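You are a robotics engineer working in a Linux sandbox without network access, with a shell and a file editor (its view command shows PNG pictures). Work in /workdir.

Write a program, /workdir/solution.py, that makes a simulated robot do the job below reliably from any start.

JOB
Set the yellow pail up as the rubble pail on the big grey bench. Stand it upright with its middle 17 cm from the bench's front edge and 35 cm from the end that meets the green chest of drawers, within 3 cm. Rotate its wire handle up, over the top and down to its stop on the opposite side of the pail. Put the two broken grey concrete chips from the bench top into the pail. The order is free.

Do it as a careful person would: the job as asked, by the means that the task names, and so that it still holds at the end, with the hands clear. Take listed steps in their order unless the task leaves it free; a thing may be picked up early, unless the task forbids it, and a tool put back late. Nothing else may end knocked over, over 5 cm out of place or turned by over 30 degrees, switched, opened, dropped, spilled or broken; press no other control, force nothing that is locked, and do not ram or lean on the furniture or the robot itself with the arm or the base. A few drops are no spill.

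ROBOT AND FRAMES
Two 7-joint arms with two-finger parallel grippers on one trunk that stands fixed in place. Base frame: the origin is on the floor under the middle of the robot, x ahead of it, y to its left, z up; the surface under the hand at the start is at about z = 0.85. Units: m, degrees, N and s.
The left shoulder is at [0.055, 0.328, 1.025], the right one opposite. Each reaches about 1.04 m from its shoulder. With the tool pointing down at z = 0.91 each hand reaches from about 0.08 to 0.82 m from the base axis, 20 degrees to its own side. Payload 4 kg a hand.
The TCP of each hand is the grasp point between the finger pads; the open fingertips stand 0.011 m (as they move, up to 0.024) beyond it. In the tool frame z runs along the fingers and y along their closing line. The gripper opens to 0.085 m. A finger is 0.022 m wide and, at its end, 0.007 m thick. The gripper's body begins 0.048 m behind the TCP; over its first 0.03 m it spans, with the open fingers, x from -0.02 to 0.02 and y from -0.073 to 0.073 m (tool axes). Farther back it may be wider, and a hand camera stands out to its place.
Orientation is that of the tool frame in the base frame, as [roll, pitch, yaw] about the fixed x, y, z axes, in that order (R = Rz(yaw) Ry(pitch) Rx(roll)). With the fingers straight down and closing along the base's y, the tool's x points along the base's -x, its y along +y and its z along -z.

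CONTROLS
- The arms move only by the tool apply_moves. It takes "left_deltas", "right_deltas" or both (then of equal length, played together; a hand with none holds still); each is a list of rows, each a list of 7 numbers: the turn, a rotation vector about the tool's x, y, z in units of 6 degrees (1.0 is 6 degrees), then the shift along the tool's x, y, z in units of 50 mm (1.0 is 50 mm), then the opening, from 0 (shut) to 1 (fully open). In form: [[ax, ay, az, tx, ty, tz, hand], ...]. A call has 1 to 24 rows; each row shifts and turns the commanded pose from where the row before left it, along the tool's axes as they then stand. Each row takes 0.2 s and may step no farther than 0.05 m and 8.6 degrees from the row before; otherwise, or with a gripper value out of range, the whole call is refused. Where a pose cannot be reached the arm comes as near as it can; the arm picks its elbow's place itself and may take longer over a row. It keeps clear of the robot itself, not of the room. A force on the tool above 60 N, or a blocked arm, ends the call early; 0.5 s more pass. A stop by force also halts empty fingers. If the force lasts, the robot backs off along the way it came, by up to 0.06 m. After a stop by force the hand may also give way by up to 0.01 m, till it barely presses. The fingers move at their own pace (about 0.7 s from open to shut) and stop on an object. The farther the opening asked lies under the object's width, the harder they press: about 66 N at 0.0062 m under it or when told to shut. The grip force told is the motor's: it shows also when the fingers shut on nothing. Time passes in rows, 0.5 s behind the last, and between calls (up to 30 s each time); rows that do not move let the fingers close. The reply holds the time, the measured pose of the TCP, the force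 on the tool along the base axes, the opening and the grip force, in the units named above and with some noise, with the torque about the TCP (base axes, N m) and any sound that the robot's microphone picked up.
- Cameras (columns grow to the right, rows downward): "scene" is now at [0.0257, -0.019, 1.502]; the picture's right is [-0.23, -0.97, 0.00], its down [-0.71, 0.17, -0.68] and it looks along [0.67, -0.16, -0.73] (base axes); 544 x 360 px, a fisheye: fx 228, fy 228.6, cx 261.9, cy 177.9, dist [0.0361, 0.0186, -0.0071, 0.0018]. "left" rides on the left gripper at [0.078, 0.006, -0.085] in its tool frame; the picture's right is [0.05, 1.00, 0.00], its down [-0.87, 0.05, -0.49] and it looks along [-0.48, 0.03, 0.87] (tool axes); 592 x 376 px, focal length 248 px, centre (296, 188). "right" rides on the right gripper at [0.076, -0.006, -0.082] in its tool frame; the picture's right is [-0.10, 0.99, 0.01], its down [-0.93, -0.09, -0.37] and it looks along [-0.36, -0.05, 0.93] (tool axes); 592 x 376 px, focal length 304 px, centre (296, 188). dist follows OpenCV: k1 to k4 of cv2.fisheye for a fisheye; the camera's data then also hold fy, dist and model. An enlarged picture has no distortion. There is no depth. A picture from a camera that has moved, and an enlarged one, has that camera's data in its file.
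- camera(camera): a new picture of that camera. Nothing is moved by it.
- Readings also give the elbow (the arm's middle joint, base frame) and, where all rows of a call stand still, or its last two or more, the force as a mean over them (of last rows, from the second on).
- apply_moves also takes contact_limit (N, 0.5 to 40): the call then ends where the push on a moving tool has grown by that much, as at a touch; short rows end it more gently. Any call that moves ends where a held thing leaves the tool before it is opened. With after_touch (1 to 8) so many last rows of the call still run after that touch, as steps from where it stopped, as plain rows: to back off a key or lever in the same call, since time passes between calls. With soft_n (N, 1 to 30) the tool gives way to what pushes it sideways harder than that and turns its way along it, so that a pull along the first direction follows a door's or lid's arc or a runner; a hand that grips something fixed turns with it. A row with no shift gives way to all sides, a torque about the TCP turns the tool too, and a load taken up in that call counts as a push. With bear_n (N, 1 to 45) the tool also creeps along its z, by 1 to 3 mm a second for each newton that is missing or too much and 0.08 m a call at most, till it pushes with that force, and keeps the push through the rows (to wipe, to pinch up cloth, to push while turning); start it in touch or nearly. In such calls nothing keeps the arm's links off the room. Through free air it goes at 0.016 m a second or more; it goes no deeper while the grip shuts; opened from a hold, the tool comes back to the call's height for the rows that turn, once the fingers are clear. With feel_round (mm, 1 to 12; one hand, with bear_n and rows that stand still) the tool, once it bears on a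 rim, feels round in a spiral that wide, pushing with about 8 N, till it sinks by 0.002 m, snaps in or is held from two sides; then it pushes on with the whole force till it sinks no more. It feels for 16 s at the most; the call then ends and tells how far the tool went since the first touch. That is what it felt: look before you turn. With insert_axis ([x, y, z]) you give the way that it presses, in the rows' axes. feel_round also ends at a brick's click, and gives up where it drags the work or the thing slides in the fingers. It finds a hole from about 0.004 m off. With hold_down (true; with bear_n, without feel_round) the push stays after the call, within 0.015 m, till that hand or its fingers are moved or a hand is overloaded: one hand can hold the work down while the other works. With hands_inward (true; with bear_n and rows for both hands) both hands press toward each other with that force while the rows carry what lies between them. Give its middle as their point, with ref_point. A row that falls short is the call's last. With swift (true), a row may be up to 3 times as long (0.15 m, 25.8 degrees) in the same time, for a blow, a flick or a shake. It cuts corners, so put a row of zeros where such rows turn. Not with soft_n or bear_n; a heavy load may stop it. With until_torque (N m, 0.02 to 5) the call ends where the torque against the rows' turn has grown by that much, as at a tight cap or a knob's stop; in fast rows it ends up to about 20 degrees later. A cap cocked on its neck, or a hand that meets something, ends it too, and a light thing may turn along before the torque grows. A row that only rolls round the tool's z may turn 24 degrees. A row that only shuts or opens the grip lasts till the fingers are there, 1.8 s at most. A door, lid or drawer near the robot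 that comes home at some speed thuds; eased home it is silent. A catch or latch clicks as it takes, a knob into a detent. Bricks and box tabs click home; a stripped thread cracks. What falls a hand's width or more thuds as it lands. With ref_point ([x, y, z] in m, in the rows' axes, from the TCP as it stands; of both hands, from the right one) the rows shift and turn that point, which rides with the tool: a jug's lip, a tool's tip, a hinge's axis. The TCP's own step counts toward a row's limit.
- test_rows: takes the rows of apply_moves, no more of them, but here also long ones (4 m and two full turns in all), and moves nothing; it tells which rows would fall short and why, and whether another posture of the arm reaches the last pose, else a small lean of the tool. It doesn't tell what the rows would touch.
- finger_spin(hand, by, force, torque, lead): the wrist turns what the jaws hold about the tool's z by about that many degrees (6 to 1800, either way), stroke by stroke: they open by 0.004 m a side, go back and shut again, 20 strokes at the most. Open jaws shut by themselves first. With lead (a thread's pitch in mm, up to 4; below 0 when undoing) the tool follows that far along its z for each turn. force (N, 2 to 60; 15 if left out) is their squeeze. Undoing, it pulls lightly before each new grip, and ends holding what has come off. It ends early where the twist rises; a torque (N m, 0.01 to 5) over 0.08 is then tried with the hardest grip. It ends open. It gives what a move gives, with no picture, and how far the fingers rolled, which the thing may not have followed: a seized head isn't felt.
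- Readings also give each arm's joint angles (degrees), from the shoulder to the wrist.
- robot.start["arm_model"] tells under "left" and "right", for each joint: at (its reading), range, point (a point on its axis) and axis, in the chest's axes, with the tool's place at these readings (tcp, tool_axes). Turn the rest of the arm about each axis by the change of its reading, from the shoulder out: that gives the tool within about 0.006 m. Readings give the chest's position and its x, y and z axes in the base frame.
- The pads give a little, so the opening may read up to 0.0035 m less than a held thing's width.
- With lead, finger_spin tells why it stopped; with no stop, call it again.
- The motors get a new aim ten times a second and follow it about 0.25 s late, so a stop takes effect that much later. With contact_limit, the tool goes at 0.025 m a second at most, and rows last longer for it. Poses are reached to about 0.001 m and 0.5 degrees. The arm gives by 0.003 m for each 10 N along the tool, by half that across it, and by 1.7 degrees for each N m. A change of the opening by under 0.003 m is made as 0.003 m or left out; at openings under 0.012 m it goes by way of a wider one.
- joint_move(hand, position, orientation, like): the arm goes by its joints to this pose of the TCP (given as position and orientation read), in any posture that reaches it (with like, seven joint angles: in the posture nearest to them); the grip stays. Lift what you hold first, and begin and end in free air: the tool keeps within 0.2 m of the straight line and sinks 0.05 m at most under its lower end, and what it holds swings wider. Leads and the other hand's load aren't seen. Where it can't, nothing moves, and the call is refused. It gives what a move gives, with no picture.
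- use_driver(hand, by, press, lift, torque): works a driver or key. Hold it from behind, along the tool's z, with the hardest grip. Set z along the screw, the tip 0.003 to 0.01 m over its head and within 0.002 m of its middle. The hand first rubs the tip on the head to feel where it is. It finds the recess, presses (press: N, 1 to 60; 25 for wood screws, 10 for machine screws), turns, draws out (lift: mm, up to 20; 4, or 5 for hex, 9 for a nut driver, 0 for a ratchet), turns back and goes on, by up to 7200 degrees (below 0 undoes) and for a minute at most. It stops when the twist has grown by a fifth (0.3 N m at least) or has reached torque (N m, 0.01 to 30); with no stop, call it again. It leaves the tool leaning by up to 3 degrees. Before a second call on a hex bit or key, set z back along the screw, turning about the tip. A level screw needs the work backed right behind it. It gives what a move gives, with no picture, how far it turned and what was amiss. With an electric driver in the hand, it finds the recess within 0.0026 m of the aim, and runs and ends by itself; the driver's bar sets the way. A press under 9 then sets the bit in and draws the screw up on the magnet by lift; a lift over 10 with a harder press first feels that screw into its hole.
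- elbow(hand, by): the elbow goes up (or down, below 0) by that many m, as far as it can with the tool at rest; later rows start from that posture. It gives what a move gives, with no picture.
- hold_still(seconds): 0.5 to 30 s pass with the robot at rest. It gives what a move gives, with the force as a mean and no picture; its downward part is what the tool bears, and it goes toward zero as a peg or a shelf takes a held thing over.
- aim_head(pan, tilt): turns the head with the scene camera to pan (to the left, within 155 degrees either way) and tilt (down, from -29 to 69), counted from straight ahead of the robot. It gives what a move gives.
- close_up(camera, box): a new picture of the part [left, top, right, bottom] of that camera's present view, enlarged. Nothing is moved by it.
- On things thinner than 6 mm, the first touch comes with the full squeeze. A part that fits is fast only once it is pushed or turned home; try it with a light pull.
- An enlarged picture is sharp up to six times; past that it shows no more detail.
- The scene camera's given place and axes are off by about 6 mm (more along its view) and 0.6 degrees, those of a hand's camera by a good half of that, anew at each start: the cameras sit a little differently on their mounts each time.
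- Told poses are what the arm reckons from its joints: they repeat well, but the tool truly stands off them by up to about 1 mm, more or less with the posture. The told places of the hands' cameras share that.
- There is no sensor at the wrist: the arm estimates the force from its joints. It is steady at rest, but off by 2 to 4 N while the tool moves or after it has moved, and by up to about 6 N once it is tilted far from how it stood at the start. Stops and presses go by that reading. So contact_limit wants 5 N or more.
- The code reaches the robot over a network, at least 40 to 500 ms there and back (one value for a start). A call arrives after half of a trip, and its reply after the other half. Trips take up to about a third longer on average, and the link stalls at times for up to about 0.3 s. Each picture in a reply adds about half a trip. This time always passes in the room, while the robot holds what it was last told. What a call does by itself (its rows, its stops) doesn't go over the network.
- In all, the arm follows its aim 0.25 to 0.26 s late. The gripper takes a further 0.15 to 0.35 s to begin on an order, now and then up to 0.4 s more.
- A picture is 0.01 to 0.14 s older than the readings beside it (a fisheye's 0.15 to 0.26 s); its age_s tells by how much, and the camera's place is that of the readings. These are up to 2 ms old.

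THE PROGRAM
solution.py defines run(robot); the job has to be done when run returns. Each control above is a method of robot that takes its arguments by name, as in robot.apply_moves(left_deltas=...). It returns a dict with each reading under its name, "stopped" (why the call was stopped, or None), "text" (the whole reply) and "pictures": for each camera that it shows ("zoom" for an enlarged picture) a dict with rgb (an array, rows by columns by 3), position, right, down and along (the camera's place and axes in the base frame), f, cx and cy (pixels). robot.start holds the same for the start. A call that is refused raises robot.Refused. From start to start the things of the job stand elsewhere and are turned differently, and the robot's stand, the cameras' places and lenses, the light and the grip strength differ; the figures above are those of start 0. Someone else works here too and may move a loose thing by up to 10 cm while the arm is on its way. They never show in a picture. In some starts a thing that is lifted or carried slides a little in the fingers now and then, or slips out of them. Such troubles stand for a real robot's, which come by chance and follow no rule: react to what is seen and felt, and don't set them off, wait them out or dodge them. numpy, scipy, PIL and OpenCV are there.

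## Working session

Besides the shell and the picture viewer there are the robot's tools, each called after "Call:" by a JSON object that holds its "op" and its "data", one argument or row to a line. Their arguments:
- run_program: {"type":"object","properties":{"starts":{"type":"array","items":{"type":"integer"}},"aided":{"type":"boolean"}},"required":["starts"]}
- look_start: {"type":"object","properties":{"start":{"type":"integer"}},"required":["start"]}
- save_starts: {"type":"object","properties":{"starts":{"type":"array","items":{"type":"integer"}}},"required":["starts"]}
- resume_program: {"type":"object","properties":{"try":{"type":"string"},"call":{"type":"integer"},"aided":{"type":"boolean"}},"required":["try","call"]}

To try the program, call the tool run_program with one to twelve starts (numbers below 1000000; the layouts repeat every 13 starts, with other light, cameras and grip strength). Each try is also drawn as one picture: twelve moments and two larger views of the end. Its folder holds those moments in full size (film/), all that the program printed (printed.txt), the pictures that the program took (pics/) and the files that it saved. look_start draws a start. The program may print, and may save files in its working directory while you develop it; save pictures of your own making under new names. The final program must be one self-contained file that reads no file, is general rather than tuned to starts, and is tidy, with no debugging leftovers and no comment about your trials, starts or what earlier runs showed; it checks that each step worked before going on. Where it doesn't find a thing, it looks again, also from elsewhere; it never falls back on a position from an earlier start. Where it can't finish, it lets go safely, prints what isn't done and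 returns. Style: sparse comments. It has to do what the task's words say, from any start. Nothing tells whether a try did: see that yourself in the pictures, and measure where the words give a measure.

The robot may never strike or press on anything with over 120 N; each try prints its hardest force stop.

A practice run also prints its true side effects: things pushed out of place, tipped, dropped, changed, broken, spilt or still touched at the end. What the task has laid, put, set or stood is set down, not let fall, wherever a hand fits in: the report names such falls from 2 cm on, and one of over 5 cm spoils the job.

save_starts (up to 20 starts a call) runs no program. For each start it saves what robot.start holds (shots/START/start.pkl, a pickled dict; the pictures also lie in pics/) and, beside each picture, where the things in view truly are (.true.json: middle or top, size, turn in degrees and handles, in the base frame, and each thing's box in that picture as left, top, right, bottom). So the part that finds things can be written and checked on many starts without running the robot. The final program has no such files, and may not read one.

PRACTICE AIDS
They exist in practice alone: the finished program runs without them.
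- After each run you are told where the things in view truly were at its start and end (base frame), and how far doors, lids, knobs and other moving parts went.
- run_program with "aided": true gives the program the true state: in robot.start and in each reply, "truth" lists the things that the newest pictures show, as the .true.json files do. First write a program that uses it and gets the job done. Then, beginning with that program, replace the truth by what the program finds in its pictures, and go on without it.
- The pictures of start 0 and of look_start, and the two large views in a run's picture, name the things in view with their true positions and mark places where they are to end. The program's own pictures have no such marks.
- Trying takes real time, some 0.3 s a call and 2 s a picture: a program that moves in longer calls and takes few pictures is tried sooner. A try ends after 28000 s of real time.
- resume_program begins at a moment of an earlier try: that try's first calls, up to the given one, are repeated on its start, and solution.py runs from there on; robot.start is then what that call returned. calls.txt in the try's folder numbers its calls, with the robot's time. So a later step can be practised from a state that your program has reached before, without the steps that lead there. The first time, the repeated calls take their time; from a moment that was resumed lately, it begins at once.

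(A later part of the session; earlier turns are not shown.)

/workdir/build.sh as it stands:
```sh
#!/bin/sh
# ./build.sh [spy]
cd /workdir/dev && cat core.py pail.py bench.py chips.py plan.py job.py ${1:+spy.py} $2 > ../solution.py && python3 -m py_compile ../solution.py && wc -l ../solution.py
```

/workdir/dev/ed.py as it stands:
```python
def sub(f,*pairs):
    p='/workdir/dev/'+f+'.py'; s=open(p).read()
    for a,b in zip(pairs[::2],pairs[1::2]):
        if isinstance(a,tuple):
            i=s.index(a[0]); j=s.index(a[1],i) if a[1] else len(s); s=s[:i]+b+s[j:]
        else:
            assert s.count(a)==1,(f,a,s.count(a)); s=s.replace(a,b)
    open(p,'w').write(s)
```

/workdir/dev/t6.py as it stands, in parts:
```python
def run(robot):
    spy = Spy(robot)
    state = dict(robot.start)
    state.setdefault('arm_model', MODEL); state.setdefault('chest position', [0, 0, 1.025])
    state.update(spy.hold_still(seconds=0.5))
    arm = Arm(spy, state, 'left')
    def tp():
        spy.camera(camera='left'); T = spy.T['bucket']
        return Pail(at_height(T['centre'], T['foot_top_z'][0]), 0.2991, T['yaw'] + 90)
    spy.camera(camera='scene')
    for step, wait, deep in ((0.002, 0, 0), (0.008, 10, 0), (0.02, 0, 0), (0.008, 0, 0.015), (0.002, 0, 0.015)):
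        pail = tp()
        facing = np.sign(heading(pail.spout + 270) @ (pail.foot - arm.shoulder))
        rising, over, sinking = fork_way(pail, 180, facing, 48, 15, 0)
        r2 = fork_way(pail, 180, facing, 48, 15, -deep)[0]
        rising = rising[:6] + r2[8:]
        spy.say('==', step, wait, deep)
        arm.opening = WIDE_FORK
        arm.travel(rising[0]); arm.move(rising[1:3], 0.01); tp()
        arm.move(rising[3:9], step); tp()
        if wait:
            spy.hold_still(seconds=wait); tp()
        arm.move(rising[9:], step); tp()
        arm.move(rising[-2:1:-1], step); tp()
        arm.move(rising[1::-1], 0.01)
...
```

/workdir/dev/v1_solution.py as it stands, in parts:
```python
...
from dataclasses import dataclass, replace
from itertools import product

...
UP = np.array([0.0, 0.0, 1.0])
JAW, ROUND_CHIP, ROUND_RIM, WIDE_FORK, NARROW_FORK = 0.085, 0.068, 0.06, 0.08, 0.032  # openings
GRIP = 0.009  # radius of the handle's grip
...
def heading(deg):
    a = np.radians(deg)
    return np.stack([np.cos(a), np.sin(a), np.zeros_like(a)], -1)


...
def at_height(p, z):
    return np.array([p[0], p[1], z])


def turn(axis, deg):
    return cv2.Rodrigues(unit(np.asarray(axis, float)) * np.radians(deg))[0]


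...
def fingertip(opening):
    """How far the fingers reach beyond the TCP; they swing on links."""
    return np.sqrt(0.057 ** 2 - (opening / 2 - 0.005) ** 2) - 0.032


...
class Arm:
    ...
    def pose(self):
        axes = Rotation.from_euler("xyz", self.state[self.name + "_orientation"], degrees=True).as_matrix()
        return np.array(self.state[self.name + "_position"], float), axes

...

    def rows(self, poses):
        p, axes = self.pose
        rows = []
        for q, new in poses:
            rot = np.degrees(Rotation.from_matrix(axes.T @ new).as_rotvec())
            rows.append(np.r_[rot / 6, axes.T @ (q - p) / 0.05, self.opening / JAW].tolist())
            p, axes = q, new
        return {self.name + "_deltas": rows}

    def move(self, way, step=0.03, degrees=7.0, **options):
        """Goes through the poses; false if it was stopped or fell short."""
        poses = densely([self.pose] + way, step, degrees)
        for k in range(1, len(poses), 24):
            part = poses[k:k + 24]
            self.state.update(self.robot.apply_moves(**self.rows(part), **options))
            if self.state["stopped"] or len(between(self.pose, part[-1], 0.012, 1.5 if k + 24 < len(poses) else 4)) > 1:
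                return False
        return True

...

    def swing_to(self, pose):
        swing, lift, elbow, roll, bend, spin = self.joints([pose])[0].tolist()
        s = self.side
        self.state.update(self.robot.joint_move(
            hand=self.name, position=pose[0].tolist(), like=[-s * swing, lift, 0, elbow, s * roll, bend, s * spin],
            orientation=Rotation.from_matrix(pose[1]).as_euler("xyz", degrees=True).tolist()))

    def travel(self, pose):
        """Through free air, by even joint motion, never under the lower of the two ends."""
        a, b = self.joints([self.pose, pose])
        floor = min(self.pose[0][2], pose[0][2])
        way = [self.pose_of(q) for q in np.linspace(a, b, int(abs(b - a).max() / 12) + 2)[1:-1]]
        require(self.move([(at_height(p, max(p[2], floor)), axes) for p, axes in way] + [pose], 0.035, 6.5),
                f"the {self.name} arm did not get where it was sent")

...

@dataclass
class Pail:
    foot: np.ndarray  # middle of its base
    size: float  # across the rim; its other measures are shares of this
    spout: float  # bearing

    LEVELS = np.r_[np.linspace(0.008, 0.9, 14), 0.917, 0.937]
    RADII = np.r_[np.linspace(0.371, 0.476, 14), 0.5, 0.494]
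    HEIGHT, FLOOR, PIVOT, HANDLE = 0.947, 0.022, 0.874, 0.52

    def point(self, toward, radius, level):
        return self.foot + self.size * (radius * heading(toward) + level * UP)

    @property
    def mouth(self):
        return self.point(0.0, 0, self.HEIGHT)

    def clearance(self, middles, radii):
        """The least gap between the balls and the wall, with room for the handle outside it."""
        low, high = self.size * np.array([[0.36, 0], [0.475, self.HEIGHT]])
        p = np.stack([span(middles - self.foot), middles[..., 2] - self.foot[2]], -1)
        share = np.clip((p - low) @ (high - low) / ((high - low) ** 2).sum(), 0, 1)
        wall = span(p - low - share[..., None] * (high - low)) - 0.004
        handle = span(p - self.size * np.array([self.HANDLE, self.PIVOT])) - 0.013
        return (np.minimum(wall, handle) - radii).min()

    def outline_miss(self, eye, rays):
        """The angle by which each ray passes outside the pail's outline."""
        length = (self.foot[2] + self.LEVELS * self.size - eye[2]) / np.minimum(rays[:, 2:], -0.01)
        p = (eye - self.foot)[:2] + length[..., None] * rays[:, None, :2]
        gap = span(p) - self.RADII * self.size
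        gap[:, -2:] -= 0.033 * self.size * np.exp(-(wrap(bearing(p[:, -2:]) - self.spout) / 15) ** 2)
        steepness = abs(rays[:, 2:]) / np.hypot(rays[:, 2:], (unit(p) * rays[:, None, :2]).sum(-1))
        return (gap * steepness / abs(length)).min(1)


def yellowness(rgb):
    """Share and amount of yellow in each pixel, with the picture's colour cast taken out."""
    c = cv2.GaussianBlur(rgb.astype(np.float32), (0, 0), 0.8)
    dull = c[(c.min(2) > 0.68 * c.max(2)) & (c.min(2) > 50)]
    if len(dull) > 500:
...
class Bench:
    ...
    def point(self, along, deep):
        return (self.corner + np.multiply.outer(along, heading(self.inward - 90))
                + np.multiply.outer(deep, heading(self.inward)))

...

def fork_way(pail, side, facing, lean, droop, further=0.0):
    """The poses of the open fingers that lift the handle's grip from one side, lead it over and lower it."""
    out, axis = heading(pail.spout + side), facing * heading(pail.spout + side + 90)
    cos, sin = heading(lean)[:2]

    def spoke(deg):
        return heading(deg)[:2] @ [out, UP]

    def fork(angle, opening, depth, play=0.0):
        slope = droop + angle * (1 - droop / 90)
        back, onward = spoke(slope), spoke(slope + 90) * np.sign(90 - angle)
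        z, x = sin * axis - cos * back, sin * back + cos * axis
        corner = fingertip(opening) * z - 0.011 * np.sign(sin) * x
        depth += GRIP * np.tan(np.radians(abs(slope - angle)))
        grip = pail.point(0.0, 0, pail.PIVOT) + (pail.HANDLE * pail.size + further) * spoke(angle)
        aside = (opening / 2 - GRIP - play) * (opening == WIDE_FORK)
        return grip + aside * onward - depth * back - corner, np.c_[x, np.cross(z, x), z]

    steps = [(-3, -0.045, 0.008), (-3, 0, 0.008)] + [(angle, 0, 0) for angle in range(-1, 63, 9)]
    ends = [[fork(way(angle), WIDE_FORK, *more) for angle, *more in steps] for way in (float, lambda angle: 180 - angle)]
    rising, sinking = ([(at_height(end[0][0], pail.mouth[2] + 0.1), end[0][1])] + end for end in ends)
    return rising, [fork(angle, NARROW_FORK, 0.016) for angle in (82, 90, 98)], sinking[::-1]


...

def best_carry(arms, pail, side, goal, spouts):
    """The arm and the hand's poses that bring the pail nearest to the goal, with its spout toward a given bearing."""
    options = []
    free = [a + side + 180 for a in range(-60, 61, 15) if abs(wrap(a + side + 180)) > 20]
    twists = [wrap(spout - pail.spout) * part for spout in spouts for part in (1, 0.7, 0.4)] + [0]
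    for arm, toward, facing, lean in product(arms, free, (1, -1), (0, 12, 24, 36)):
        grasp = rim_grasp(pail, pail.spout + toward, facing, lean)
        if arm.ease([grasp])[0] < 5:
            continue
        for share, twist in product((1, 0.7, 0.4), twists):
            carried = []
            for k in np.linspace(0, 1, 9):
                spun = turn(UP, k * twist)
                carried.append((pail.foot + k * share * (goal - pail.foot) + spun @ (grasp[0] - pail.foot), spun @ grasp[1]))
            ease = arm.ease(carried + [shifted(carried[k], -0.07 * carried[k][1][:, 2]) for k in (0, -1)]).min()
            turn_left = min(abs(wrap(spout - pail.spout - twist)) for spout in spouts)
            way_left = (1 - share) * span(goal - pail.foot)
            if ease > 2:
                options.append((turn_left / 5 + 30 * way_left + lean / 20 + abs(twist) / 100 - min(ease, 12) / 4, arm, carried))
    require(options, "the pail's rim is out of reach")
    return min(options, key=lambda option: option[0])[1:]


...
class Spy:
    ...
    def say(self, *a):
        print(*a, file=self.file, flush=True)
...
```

```bash
cd /workdir && grep -h -A1 "w 0.032" runs/013*/log.txt | grep -E "w 0.01" | cut -c1-90; python3 - <<'EOF'
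exec(open('/workdir/dev/ed.py').read())
sub('plan',("def fork_way","def best_carry"),'''@dataclass
class Fork:
    """Poses of fingers astride the handle's grip. Angles count from the level on the side where it lay."""
    pail: Pail
    side: float
    facing: int  # which way along the handle's axis the fingers lean
    lean: float
    droop: float  # how far they point down at the two stops
    further: float = 0.0  # from the pivot

    def spoke(self, angle):
        return heading(angle)[:2] @ [heading(self.pail.spout + self.side), UP]

    @property
    def pivot(self):
        return self.pail.point(0.0, 0, Pail.PIVOT)

    def under(self, angle, opening=WIDE_FORK, play=0.0, short=0.0):
        """The lower fingertip bears the grip, reaching only so far that it passes the rim."""
        slope = self.droop + angle * (1 - self.droop / 90)
        back, upward = self.spoke(slope), self.spoke(slope + 90) * np.sign(90 - angle)
        axis = self.facing * heading(self.pail.spout + self.side + 90)
        cos, sin = heading(self.lean)[:2]
        z, x = sin * axis - cos * back, sin * back + cos * axis
        grip = self.pivot + (Pail.HANDLE * self.pail.size - 0.002 + self.further) * self.spoke(angle)
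        tip = grip - (GRIP + play) * upward + (short - GRIP * np.tan(np.radians(abs(slope - angle)))) * back
        return tip + opening / 2 * upward - fingertip(opening) * z + 0.011 * x, np.c_[x, np.cross(z, x), z]

    def approach(self, angle):
        """From above to just under the grip on its stop."""
        before, axes = self.under(angle, play=0.008, short=0.045)
        return [(at_height(before, self.pail.mouth[2] + 0.1), axes), (before, axes), self.under(angle, play=0.008)]

    def arc(self, first, last):
        return [self.under(angle) for angle in np.linspace(first, last, (last - first) // 8 + 2)]

    def swing(self, pose, by):
        """The way of a hand that holds the grip fast."""
        turns = [turn(np.cross(self.spoke(0), UP), angle) for angle in np.linspace(0, by, by // 6)[1:]]
        return [(self.pivot + q @ (pose[0] - self.pivot), q @ pose[1]) for q in turns]


def best_fork(arms, pail, side):
    """The arm and the fork that lay the handle over most easily; None if the pail stands ill for it."""
    options = []
    for arm, lean, droop in product(arms, (12, 24, 36, 48), (22, 34)):
        fork = Fork(pail, side, np.sign(heading(pail.spout + side + 90) @ (pail.foot - arm.shoulder)), lean, droop)
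        ease = arm.ease(fork.approach(-3) + fork.arc(-3, 183) + fork.approach(183)
                        + fork.swing(fork.under(18, 2 * GRIP), 86)).min()
        if ease > 2:
            options.append((min(ease, 12) - lean / 24 + droop / 4, arm, fork))
    return max(options, key=lambda option: option[0])[1:] if options else None


''')
sub('core','''    def rows(self, poses):
        p, axes = self.pose
        rows = []
        for q, new in poses:''','''    def rows(self, poses, openings):
        p, axes = self.pose
        rows = []
        for (q, new), opening in zip(poses, openings):''',"/ 0.05, self.opening / JAW]","/ 0.05, opening / JAW]","self.rows(part)","self.rows(part, repeat(self.opening))","import product","import product, repeat",
"    def swing_to(self",'''    def move_and_grip(self, poses, openings):
        """Both at once, a row for each pair; the fingers are slow to start, so they are told early."""
        self.opening = openings[-1]
        self.state.update(self.robot.apply_moves(**self.rows(poses, np.r_[openings[2:], self.opening, self.opening])))

    def swing_to(self''')
sub('t6',("    for step, wait","MODEL = "),'''    for lean, droop, further in ((48, 34, 0), (36, 34, 0.003), (36, 22, 0), (36, 34, -0.003)):
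        pail = tp()
        side = 180 if spy.T['second bucket handle']['now'] > 0 else 0
        fork = Fork(pail, side, np.sign(heading(pail.spout + side + 90) @ (pail.foot - arm.shoulder)), lean, droop, further)
        spy.say('==', lean, droop, further)
        arm.opening = WIDE_FORK
        way = fork.approach(-3)
        arm.travel(way[0]); arm.move(way[1:], 0.01)
        arm.move(fork.arc(-1, 18), 0.008); tp()
        ws = np.linspace(WIDE_FORK, 2 * GRIP, 20)[1:]
        arm.move_and_grip([fork.under(18, w) for w in ws], ws)
        spy.say('== w', arm.grip(0.011)); fork.pail = tp()
        arm.move(fork.swing(arm.pose, 86), 0.02); fork.pail = tp(); spy.say('== w', arm.width, state['left_contact_force'])
        arm.grip(NARROW_FORK)
        arm.move([fork.under(118)], 0.01); tp()
        arm.grip(0.045, 0.06, WIDE_FORK); tp()
        arm.move(fork.arc(118, 140), 0.012); tp()
        arm.move(fork.arc(140, 160), 0.012); fork.pail = tp()
        arm.move(fork.arc(160, 178), 0.008); tp()
        arm.move(fork.approach(183)[::-1], 0.01); tp()
''')
EOF
./build.sh spy t6.py
```

```text
  156 385.5 apply l [0.5573, 0.3117, 1.2474] F [0.0, 0.1, -0.8] w 0.0199 q [7, -6, 2, 94, 
  243 516.2 apply l [0.5751, 0.214, 1.2745] F [1.2, -0.5, 0.7] w 0.0111 q [-4, 7, -19, 68,
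  271 573.4 apply l [0.5722, 0.2052, 1.2731] F [0.0, 0.2, -0.6] w 0.0111 q [-12, 7, -31, 6
  162 363.4 apply l [0.5917, 0.261, 1.2275] F [-0.3, 1.0, -1.7] w 0.0112 q [-12, -1, -19, 
  189 422.4 apply l [0.5929, 0.2708, 1.2248] F [1.3, 0.3, -1.1] w 0.019 q [-15, -1, -20, 9
1159 ../solution.py
```

Call:
{"op": "resume_program", "data": {
  "try": "013_start2",
  "call": 204,
  "aided": true
}}

```text
start 2: the program crashed; ended at 487 s after 28 calls; force stops 0; side effects: none; picture: runs/016_start2/film.png
truly, at the start (base frame, m): bucket middle [0.501, -0.317, 0.987], turned 176.0 degrees; second bucket handle middle [0.511, -0.176, 1.1], turned to 93.0 degrees (shut 93.0, open -93.0); concrete chip middle [0.661, -0.131, 0.857], turned 178.0 degrees; rebound hammer plunger middle [0.681, 0.352, 0.871], slid to -0.0 (shut 0.0, open 0.06)
truly, at the end (base frame, m): bucket middle [0.578, 0.205, 0.987], turned 165.0 degrees; main bench top [0.779, -0.389, 0.846], turned -94.0 degrees; second bucket handle middle [0.615, 0.342, 1.1], turned to 93.0 degrees (shut 93.0, open -93.0)
truly, parts that move: second bucket handle turns from 93 (shut) to -93 (open) degrees: 93 at the start, 72.5 to 93 on the way, 93 at the end; rebound hammer plunger slides from 0 (shut) to 60 (open) mm: -0 at the start, -0 to -0 on the way, -0 at the end
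Traceback (most recent call last):
  File "solution.py", line 1146, in run
    arm.travel(way[0]); arm.move(way[1:], 0.01)
    ~~~~~~~~~~^^^^^^^^
  File "solution.py", line 279, in travel
    require(self.move([(at_height(p, max(p[2], floor)), axes) for p, axes in way] + [pose], 0.035, 6.5),
    ~~~~~~~^^^^^^^^^^^^^^^^^^^^^^^^^^^^^^^^^^^^^^^^^^^^^^^^^^^^^^^^^^^^^^^^^^^^^^^^^^^^^^^^^^^^^^^^^^^^^
  File "solution.py", line 27, in require
    raise Trouble(otherwise)
<run_path>.Trouble: the left arm did not get where it was sent
```

```bash
cd /workdir && grep -E "==|camera left|STOP" runs/016_start2/log.txt | sed -E 's/ *[0-9]+ camera left T \[([^]]*)\] [0-9.]+ ([0-9]+) ([-0-9.None]+).*/\1 t\2 h\3;/' | tr '\n' ' ' | sed 's/==/\n==/g'
```

```text
0.581, 0.22, 0.987 t0 h93.0; 
== 48 34 0 0.58, 0.216, 0.987 t0 h72.5; 
== w 0.0108 0.578, 0.205, 0.987 t0 h93.0; 0.578, 0.205, 0.987 t0 h93.0; 
== w 0.0108 [-0.9, 0.9, -0.3] 0.578, 0.205, 0.987 t0 h93.0; 0.578, 0.205, 0.987 t0 h93.0; 0.578, 0.205, 0.987 t0 h93.0; 0.578, 0.205, 0.987 t0 h93.0; 0.578, 0.205, 0.987 t0 h93.0; 0.578, 0.205, 0.987 t0 h93.0; 0.578, 0.205, 0.987 t0 h93.0; 
== 36 34 0.003 
```

```bash
cd /workdir && ls dev && wc -l dev/*.py && cat build.sh
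```

```text
base.py
bench.py
chips.py
core.py
data.py
ed.py
job.py
off.py
pail.py
plan.py
shape.py
sights.pkl
spy.py
t1.py
t2.py
t3.py
t4.py
t5.py
t6.py
tb.py
tc.py
tp.py
v1_solution.py
   110 dev/base.py
    47 dev/bench.py
   106 dev/chips.py
   315 dev/core.py
    12 dev/data.py
     8 dev/ed.py
   288 dev/job.py
     9 dev/off.py
   156 dev/pail.py
   134 dev/plan.py
    38 dev/shape.py
    81 dev/spy.py
    35 dev/t1.py
    50 dev/t2.py
    40 dev/t3.py
    36 dev/t4.py
    38 dev/t5.py
    32 dev/t6.py
    13 dev/tb.py
    23 dev/tc.py
    19 dev/tp.py
  1102 dev/v1_solution.py
  2692 total
#!/bin/sh
# ./build.sh [spy]
cd /workdir/dev && cat core.py pail.py bench.py chips.py plan.py job.py ${1:+spy.py} $2 > ../solution.py && python3 -m py_compile ../solution.py && wc -l ../solution.py
```

```bash
cd /workdir && cat dev/core.py
```

```text
"""Sets the yellow pail in its place, puts the two concrete chips into it and lays its handle over."""
from contextlib import contextmanager
from copy import copy
from dataclasses import dataclass, replace
from itertools import product, repeat

import cv2
import numpy as np
from scipy import ndimage
from scipy.optimize import least_squares
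from scipy.spatial.transform import Rotation

UP = np.array([0.0, 0.0, 1.0])
JAW, ROUND_CHIP, ROUND_RIM, WIDE_FORK, NARROW_FORK = 0.085, 0.068, 0.06, 0.08, 0.032  # openings
GRIP = 0.009  # radius of the handle's grip
CHIP = 0.024  # a chip's height
FROM_FRONT, FROM_END = 0.17, 0.35
LOW_LIFT, HIGH_LIFT = 0.016, 0.07


class Trouble(Exception):
    """A step did not work out."""


def require(condition, otherwise):
    if not condition:
        raise Trouble(otherwise)


# ---------------------------------------------------------------- geometry

def unit(v):
    return v / np.linalg.norm(v, axis=-1, keepdims=True)


def heading(deg):
    a = np.radians(deg)
    return np.stack([np.cos(a), np.sin(a), np.zeros_like(a)], -1)


def bearing(v):
    return np.degrees(np.arctan2(v[..., 1], v[..., 0]))


def span(v):
    return np.hypot(v[..., 0], v[..., 1])


def wrap(deg):
    return (deg + 180.0) % 360.0 - 180.0


def at_height(p, z):
    return np.array([p[0], p[1], z])


def turn(axis, deg):
    return cv2.Rodrigues(unit(np.asarray(axis, float)) * np.radians(deg))[0]


def tool_axes(spin, toward=0.0, tilt=0.0):
    """Fingers down with the camera on the side `spin`, then tipped toward a bearing."""
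    x = heading(spin)
    down = np.array([[x[0], x[1], 0], [x[1], -x[0], 0], [0, 0, -1.0]])
    return turn(heading(toward - 90), tilt) @ down


def between(a, b, step, degrees=7.0):
    rot = Rotation.from_matrix(a[1].T @ b[1]).as_rotvec()
    n = int(np.ceil(max(np.linalg.norm(b[0] - a[0]) / step, np.degrees(np.linalg.norm(rot)) / degrees, 1)))
    return [(a[0] + (b[0] - a[0]) * k / n, a[1] @ cv2.Rodrigues(rot * k / n)[0]) for k in range(1, n + 1)]


def densely(way, step, degrees=7.0):
    return way[:1] + [pose for a, b in zip(way, way[1:]) for pose in between(a, b, step, degrees)]


def shifted(pose, by):
    return pose[0] + by, pose[1]


def fingertip(opening):
    """How far the fingers reach beyond the TCP; they swing on links."""
    return np.sqrt(0.057 ** 2 - (opening / 2 - 0.005) ** 2) - 0.032


class View:
    """A picture with its camera's model."""

    def __init__(self, picture, camera):
        self.camera = camera
        self.rgb = np.ascontiguousarray(picture["rgb"], np.uint8)
        self.eye = np.array(picture["position"], float)
        self.axes = np.array([picture["right"], picture["down"], picture["along"]], float)
        self.focal = np.array([picture["f"], picture.get("fy", picture["f"])], float)
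        self.middle = np.array([picture["cx"], picture["cy"]]) - 0.5
        self.fisheye = picture.get("model") == "fisheye"
        if self.fisheye:
            self.angles = np.linspace(0, 1.7, 400)
            self.radii = self.angles * np.polyval([*picture["dist"][::-1], 1], self.angles ** 2)

    def pixels(self, points):
        c = (points - self.eye) @ self.axes.T
        if self.fisheye:
            r = np.maximum(span(c), 1e-9)
            scale = np.interp(np.arctan2(r, c[..., 2]), self.angles, self.radii) / r
        else:
            scale = 1 / np.maximum(c[..., 2], 1e-4)
        return c[..., :2] * scale[..., None] * self.focal + self.middle

    def rays(self, pixels):
        xy = (pixels - self.middle) / self.focal
        z = np.ones(xy.shape[:-1])
        if self.fisheye:
            r = np.maximum(span(xy), 1e-9)
            z = r / np.tan(np.interp(r, self.radii, self.angles))
        return unit(np.concatenate([xy, z[..., None]], -1) @ self.axes)

    def on_level(self, pixels, z):
        d = self.rays(pixels)
        return self.eye + d * ((z - self.eye[2]) / np.minimum(d[..., 2:], -1e-3))

    def sample(self, image, points, outside=0):
        """The image's values at a 2-D array of points."""
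        uv = np.clip(self.pixels(points), -9, 9999).astype(np.float32)
        return cv2.remap(image, uv, None, cv2.INTER_LINEAR, borderValue=(outside,) * 3)


def enlarged(robot, view, target, radius):
    middle = view.pixels(target)
    half = view.focal[0] * np.arctan2(radius, np.linalg.norm(target - view.eye))
    box = np.clip([middle - half, middle + half], 0, view.rgb.shape[1::-1]).round().astype(int)
    return View(robot.close_up(camera=view.camera, box=box.ravel().tolist())["pictures"]["zoom"], view.camera)


# ---------------------------------------------------------------- arms and head

class Arm:
    def __init__(self, robot, state, name):
        self.robot, self.state, self.name = robot, state, name
        self.side = 1 if name == "left" else -1
        model = state["arm_model"][name]
        joints = np.array(model["point"] + [model["tcp"]]) + state["chest position"]
        self.shoulder = at_height(joints[0], joints[1, 2])
        self.links = [np.linalg.norm(joints[b] - joints[a]) for a, b in ((1, 3), (3, 5), (5, 7))]
        self.rest = self.shoulder + 0.39 * heading(87 * self.side) + 0.2 * UP, tool_axes(87 * self.side, 87 * self.side, 5)
        self.opening = JAW

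    @property
    def pose(self):
        axes = Rotation.from_euler("xyz", self.state[self.name + "_orientation"], degrees=True).as_matrix()
        return np.array(self.state[self.name + "_position"], float), axes

    @property
    def width(self):
        return self.state[self.name + "_width"]

    @property
    def swivel(self):
        return self.state[self.name + "_joint angles"][2]

    def joints(self, poses):
        """Elbow-up joint angles for the poses: swing, shoulder, elbow and the three of the wrist."""
        upper, fore, hand = self.links
        axes = np.array([pose[1] for pose in poses])
        wrist = np.array([pose[0] for pose in poses]) - hand * axes[:, :, 2] - self.shoulder
        swing = np.arctan2(wrist[:, 1], wrist[:, 0])
        elbow = np.arccos(np.clip(((wrist ** 2).sum(1) - upper ** 2 - fore ** 2) / (2 * upper * fore), -1, 1))
        lift = np.arctan2(span(wrist), wrist[:, 2]) - np.arctan2(fore * np.sin(elbow), upper + fore * np.cos(elbow))
        m = Rotation.from_euler("ZY", np.c_[swing, lift + elbow]).inv().as_matrix() @ axes
        return np.degrees(np.c_[swing, lift, elbow, np.arctan2(m[:, 1, 2], m[:, 0, 2]),
                                np.arccos(np.clip(m[:, 2, 2], -1, 1)), np.arctan2(-m[:, 2, 1], m[:, 2, 0])])

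    def pose_of(self, q):
        upper = turn(UP, q[0]) @ turn([0, 1, 0], q[1])
        fore = upper @ turn([0, 1, 0], q[2])
        hand = fore @ turn(UP, q[3]) @ turn([0, 1, 0], q[4]) @ turn(UP, q[5] + 180)
        return self.shoulder + np.c_[upper[:, 2], fore[:, 2], hand[:, 2]] @ self.links, hand

    def ease(self, poses):
        """For each pose, the degrees to spare at its tightest joint."""
        swing, lift, elbow, roll, bend, spin = self.joints(poses).T
        swing = swing * self.side
        return np.min([(150 - swing) / 2, swing + 75, lift + 35, (elbow - 18) / 1.5, 143 - elbow,
                       (130 - abs(roll)) / 2, 116 - bend, bend - 12, (168 - abs(spin)) / 2.5], 0)

    def easiest(self, poses, enough=9):
        """The first pose that is well within reach, or else the best."""
        return poses[np.minimum(self.ease(poses), enough).argmax()]

    def descent(self, pose, height):
        """A way from that height down to the pose, about along the fingers, leaning where the reach requires it."""
        end, axes = pose
        back = -at_height(axes[:, 2], -max(0.9, abs(axes[2, 2]), 2.2 * span(axes[:, 2])))
        across = heading(bearing(end - self.shoulder) - 90)
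        leans = [turn(across, lean) @ axes for lean in range(0, 41, 4)]
        line = [end + back * rise / back[2] for rise in np.linspace(height - end[2], 0.035, 4)]
        return [self.easiest([(p, lean) for lean in leans], 4) for p in line[:3]] + [(line[3], axes), pose]

    def balls(self, poses, opening):
        """Middles and radii of balls that enclose the hand and the forearm at each pose."""
        half = opening / 2
        finger = (half + 0.002, fingertip(opening) - 0.008, 0.012), (half + 0.008, -0.025, 0.018), (0.05, -0.07, 0.025)
        hand = np.array([(0, side * y, z, r) for y, z, r in finger for side in (1, -1)]
                        + [(0.075, 0, -0.095, 0.033), (0.07, 0, -0.13, 0.038), (-0.01, 0, -0.12, 0.048)]
                        + [(0, 0, z, 0.047) for z in np.arange(-0.16, -0.32, -0.03)])
        middles = np.array([p + hand[:, :3] @ axes.T for p, axes in poses])
        swing, lift, elbow = self.joints(poses)[:, :3].T
        slope = np.radians(lift + elbow)[:, None]
        forearm = np.sin(slope) * heading(swing) + np.cos(slope) * UP
        back = np.arange(0.04, 0.3, 0.04)
        return (np.concatenate([middles, middles[:, -1:] - forearm[:, None] * back[:, None]], 1),
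                np.r_[hand[:, 3], np.full(len(back), 0.045)])

    def rows(self, poses, openings):
        p, axes = self.pose
        rows = []
        for (q, new), opening in zip(poses, openings):
            rot = np.degrees(Rotation.from_matrix(axes.T @ new).as_rotvec())
            rows.append(np.r_[rot / 6, axes.T @ (q - p) / 0.05, opening / JAW].tolist())
            p, axes = q, new
        return {self.name + "_deltas": rows}

    def move(self, way, step=0.03, degrees=7.0, **options):
        """Goes through the poses; false if it was stopped or fell short."""
        poses = densely([self.pose] + way, step, degrees)
        for k in range(1, len(poses), 24):
            part = poses[k:k + 24]
            self.state.update(self.robot.apply_moves(**self.rows(part, repeat(self.opening)), **options))
            if self.state["stopped"] or len(between(self.pose, part[-1], 0.012, 1.5 if k + 24 < len(poses) else 4)) > 1:
                return False
        return True

    def withdraw(self, way, step=0.03):
        """Back to the beginning of a way, from wherever on it the hand is."""
        poses = densely(way, step)
        here = np.argmin([np.linalg.norm(p - self.pose[0]) for p, _ in poses])
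        return self.move(poses[max(here - 1, 0)::-1], 1.5 * step, 8)

    @contextmanager
    def reaching(self, way):
        """Brings the hand to the beginning of a way, and back there afterward whatever happens."""
        self.travel(way[0])
        if abs(self.swivel) > 25:
            self.state.update(self.robot.elbow(hand=self.name, by=0.2))
        try:
            yield
        finally:
            self.withdraw(way)

    def touch(self, pose):
        """Creeps toward the pose; true if it met something."""
        self.move([pose], 0.002, contact_limit=6)
        return bool(self.state["stopped"])

    def grip(self, *openings):
        rows = [[0.0] * 6 + [float(min(w / JAW, 1))] for w in openings + openings[-1:]]
        self.opening = min(openings[-1], JAW)
        self.state.update(self.robot.apply_moves(**{self.name + "_deltas": rows}))
        return self.width

    def move_and_grip(self, poses, openings):
        """Both at once, a row for each pair; the fingers are slow to start, so they are told early."""
        self.opening = openings[-1]
        self.state.update(self.robot.apply_moves(**self.rows(poses, np.r_[openings[2:], self.opening, self.opening])))

    def swing_to(self, pose):
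        swing, lift, elbow, roll, bend, spin = self.joints([pose])[0].tolist()
        s = self.side
        self.state.update(self.robot.joint_move(
            hand=self.name, position=pose[0].tolist(), like=[-s * swing, lift, 0, elbow, s * roll, bend, s * spin],
            orientation=Rotation.from_matrix(pose[1]).as_euler("xyz", degrees=True).tolist()))

    def travel(self, pose):
        """Through free air, by even joint motion, never under the lower of the two ends."""
        a, b = self.joints([self.pose, pose])
        floor = min(self.pose[0][2], pose[0][2])
        way = [self.pose_of(q) for q in np.linspace(a, b, int(abs(b - a).max() / 12) + 2)[1:-1]]
        require(self.move([(at_height(p, max(p[2], floor)), axes) for p, axes in way] + [pose], 0.035, 6.5),
                f"the {self.name} arm did not get where it was sent")

    def look(self):
        return View(self.robot.camera(camera=self.name)["pictures"][self.name], self.name)

    def viewpoint(self, target, height, spin=0.0, slant=0):
        """A pose at that height from which the camera sees the target clear of the fingers, as steeply as it can."""
        out = bearing(target - self.shoulder)
        poses = []
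        for tilt in range(slant, 55, 5):
            gaze = tool_axes(out + spin, out, tilt)
            axes = gaze @ turn([0, 1, 0], 18)
            near = target - axes @ [0.077, 0, -0.083]
            poses.append((near + gaze[:, 2] * (height - near[2]) / gaze[2, 2], axes))
        return self.easiest(poses)


class Head:
    def __init__(self, robot, state):
        self.robot = robot
        self.view = View(state["pictures"]["scene"], "scene")

    def aim(self, target):
        d = target - self.view.eye
        self.robot.aim_head(pan=float(np.clip(bearing(d), -150, 150)),
                            tilt=float(np.clip(np.degrees(np.arctan2(-d[2], span(d))), 0, 68)))
        self.robot.hold_still(seconds=0.5)

    def look(self, target):
        self.aim(target)
        return View(self.robot.camera(camera="scene")["pictures"]["scene"], "scene")

    def close_up(self, target, radius):
        self.aim(target)
        ahead = self.view.eye + self.view.axes[2] * np.linalg.norm(target - self.view.eye)
        return enlarged(self.robot, self.view, ahead, radius)
```

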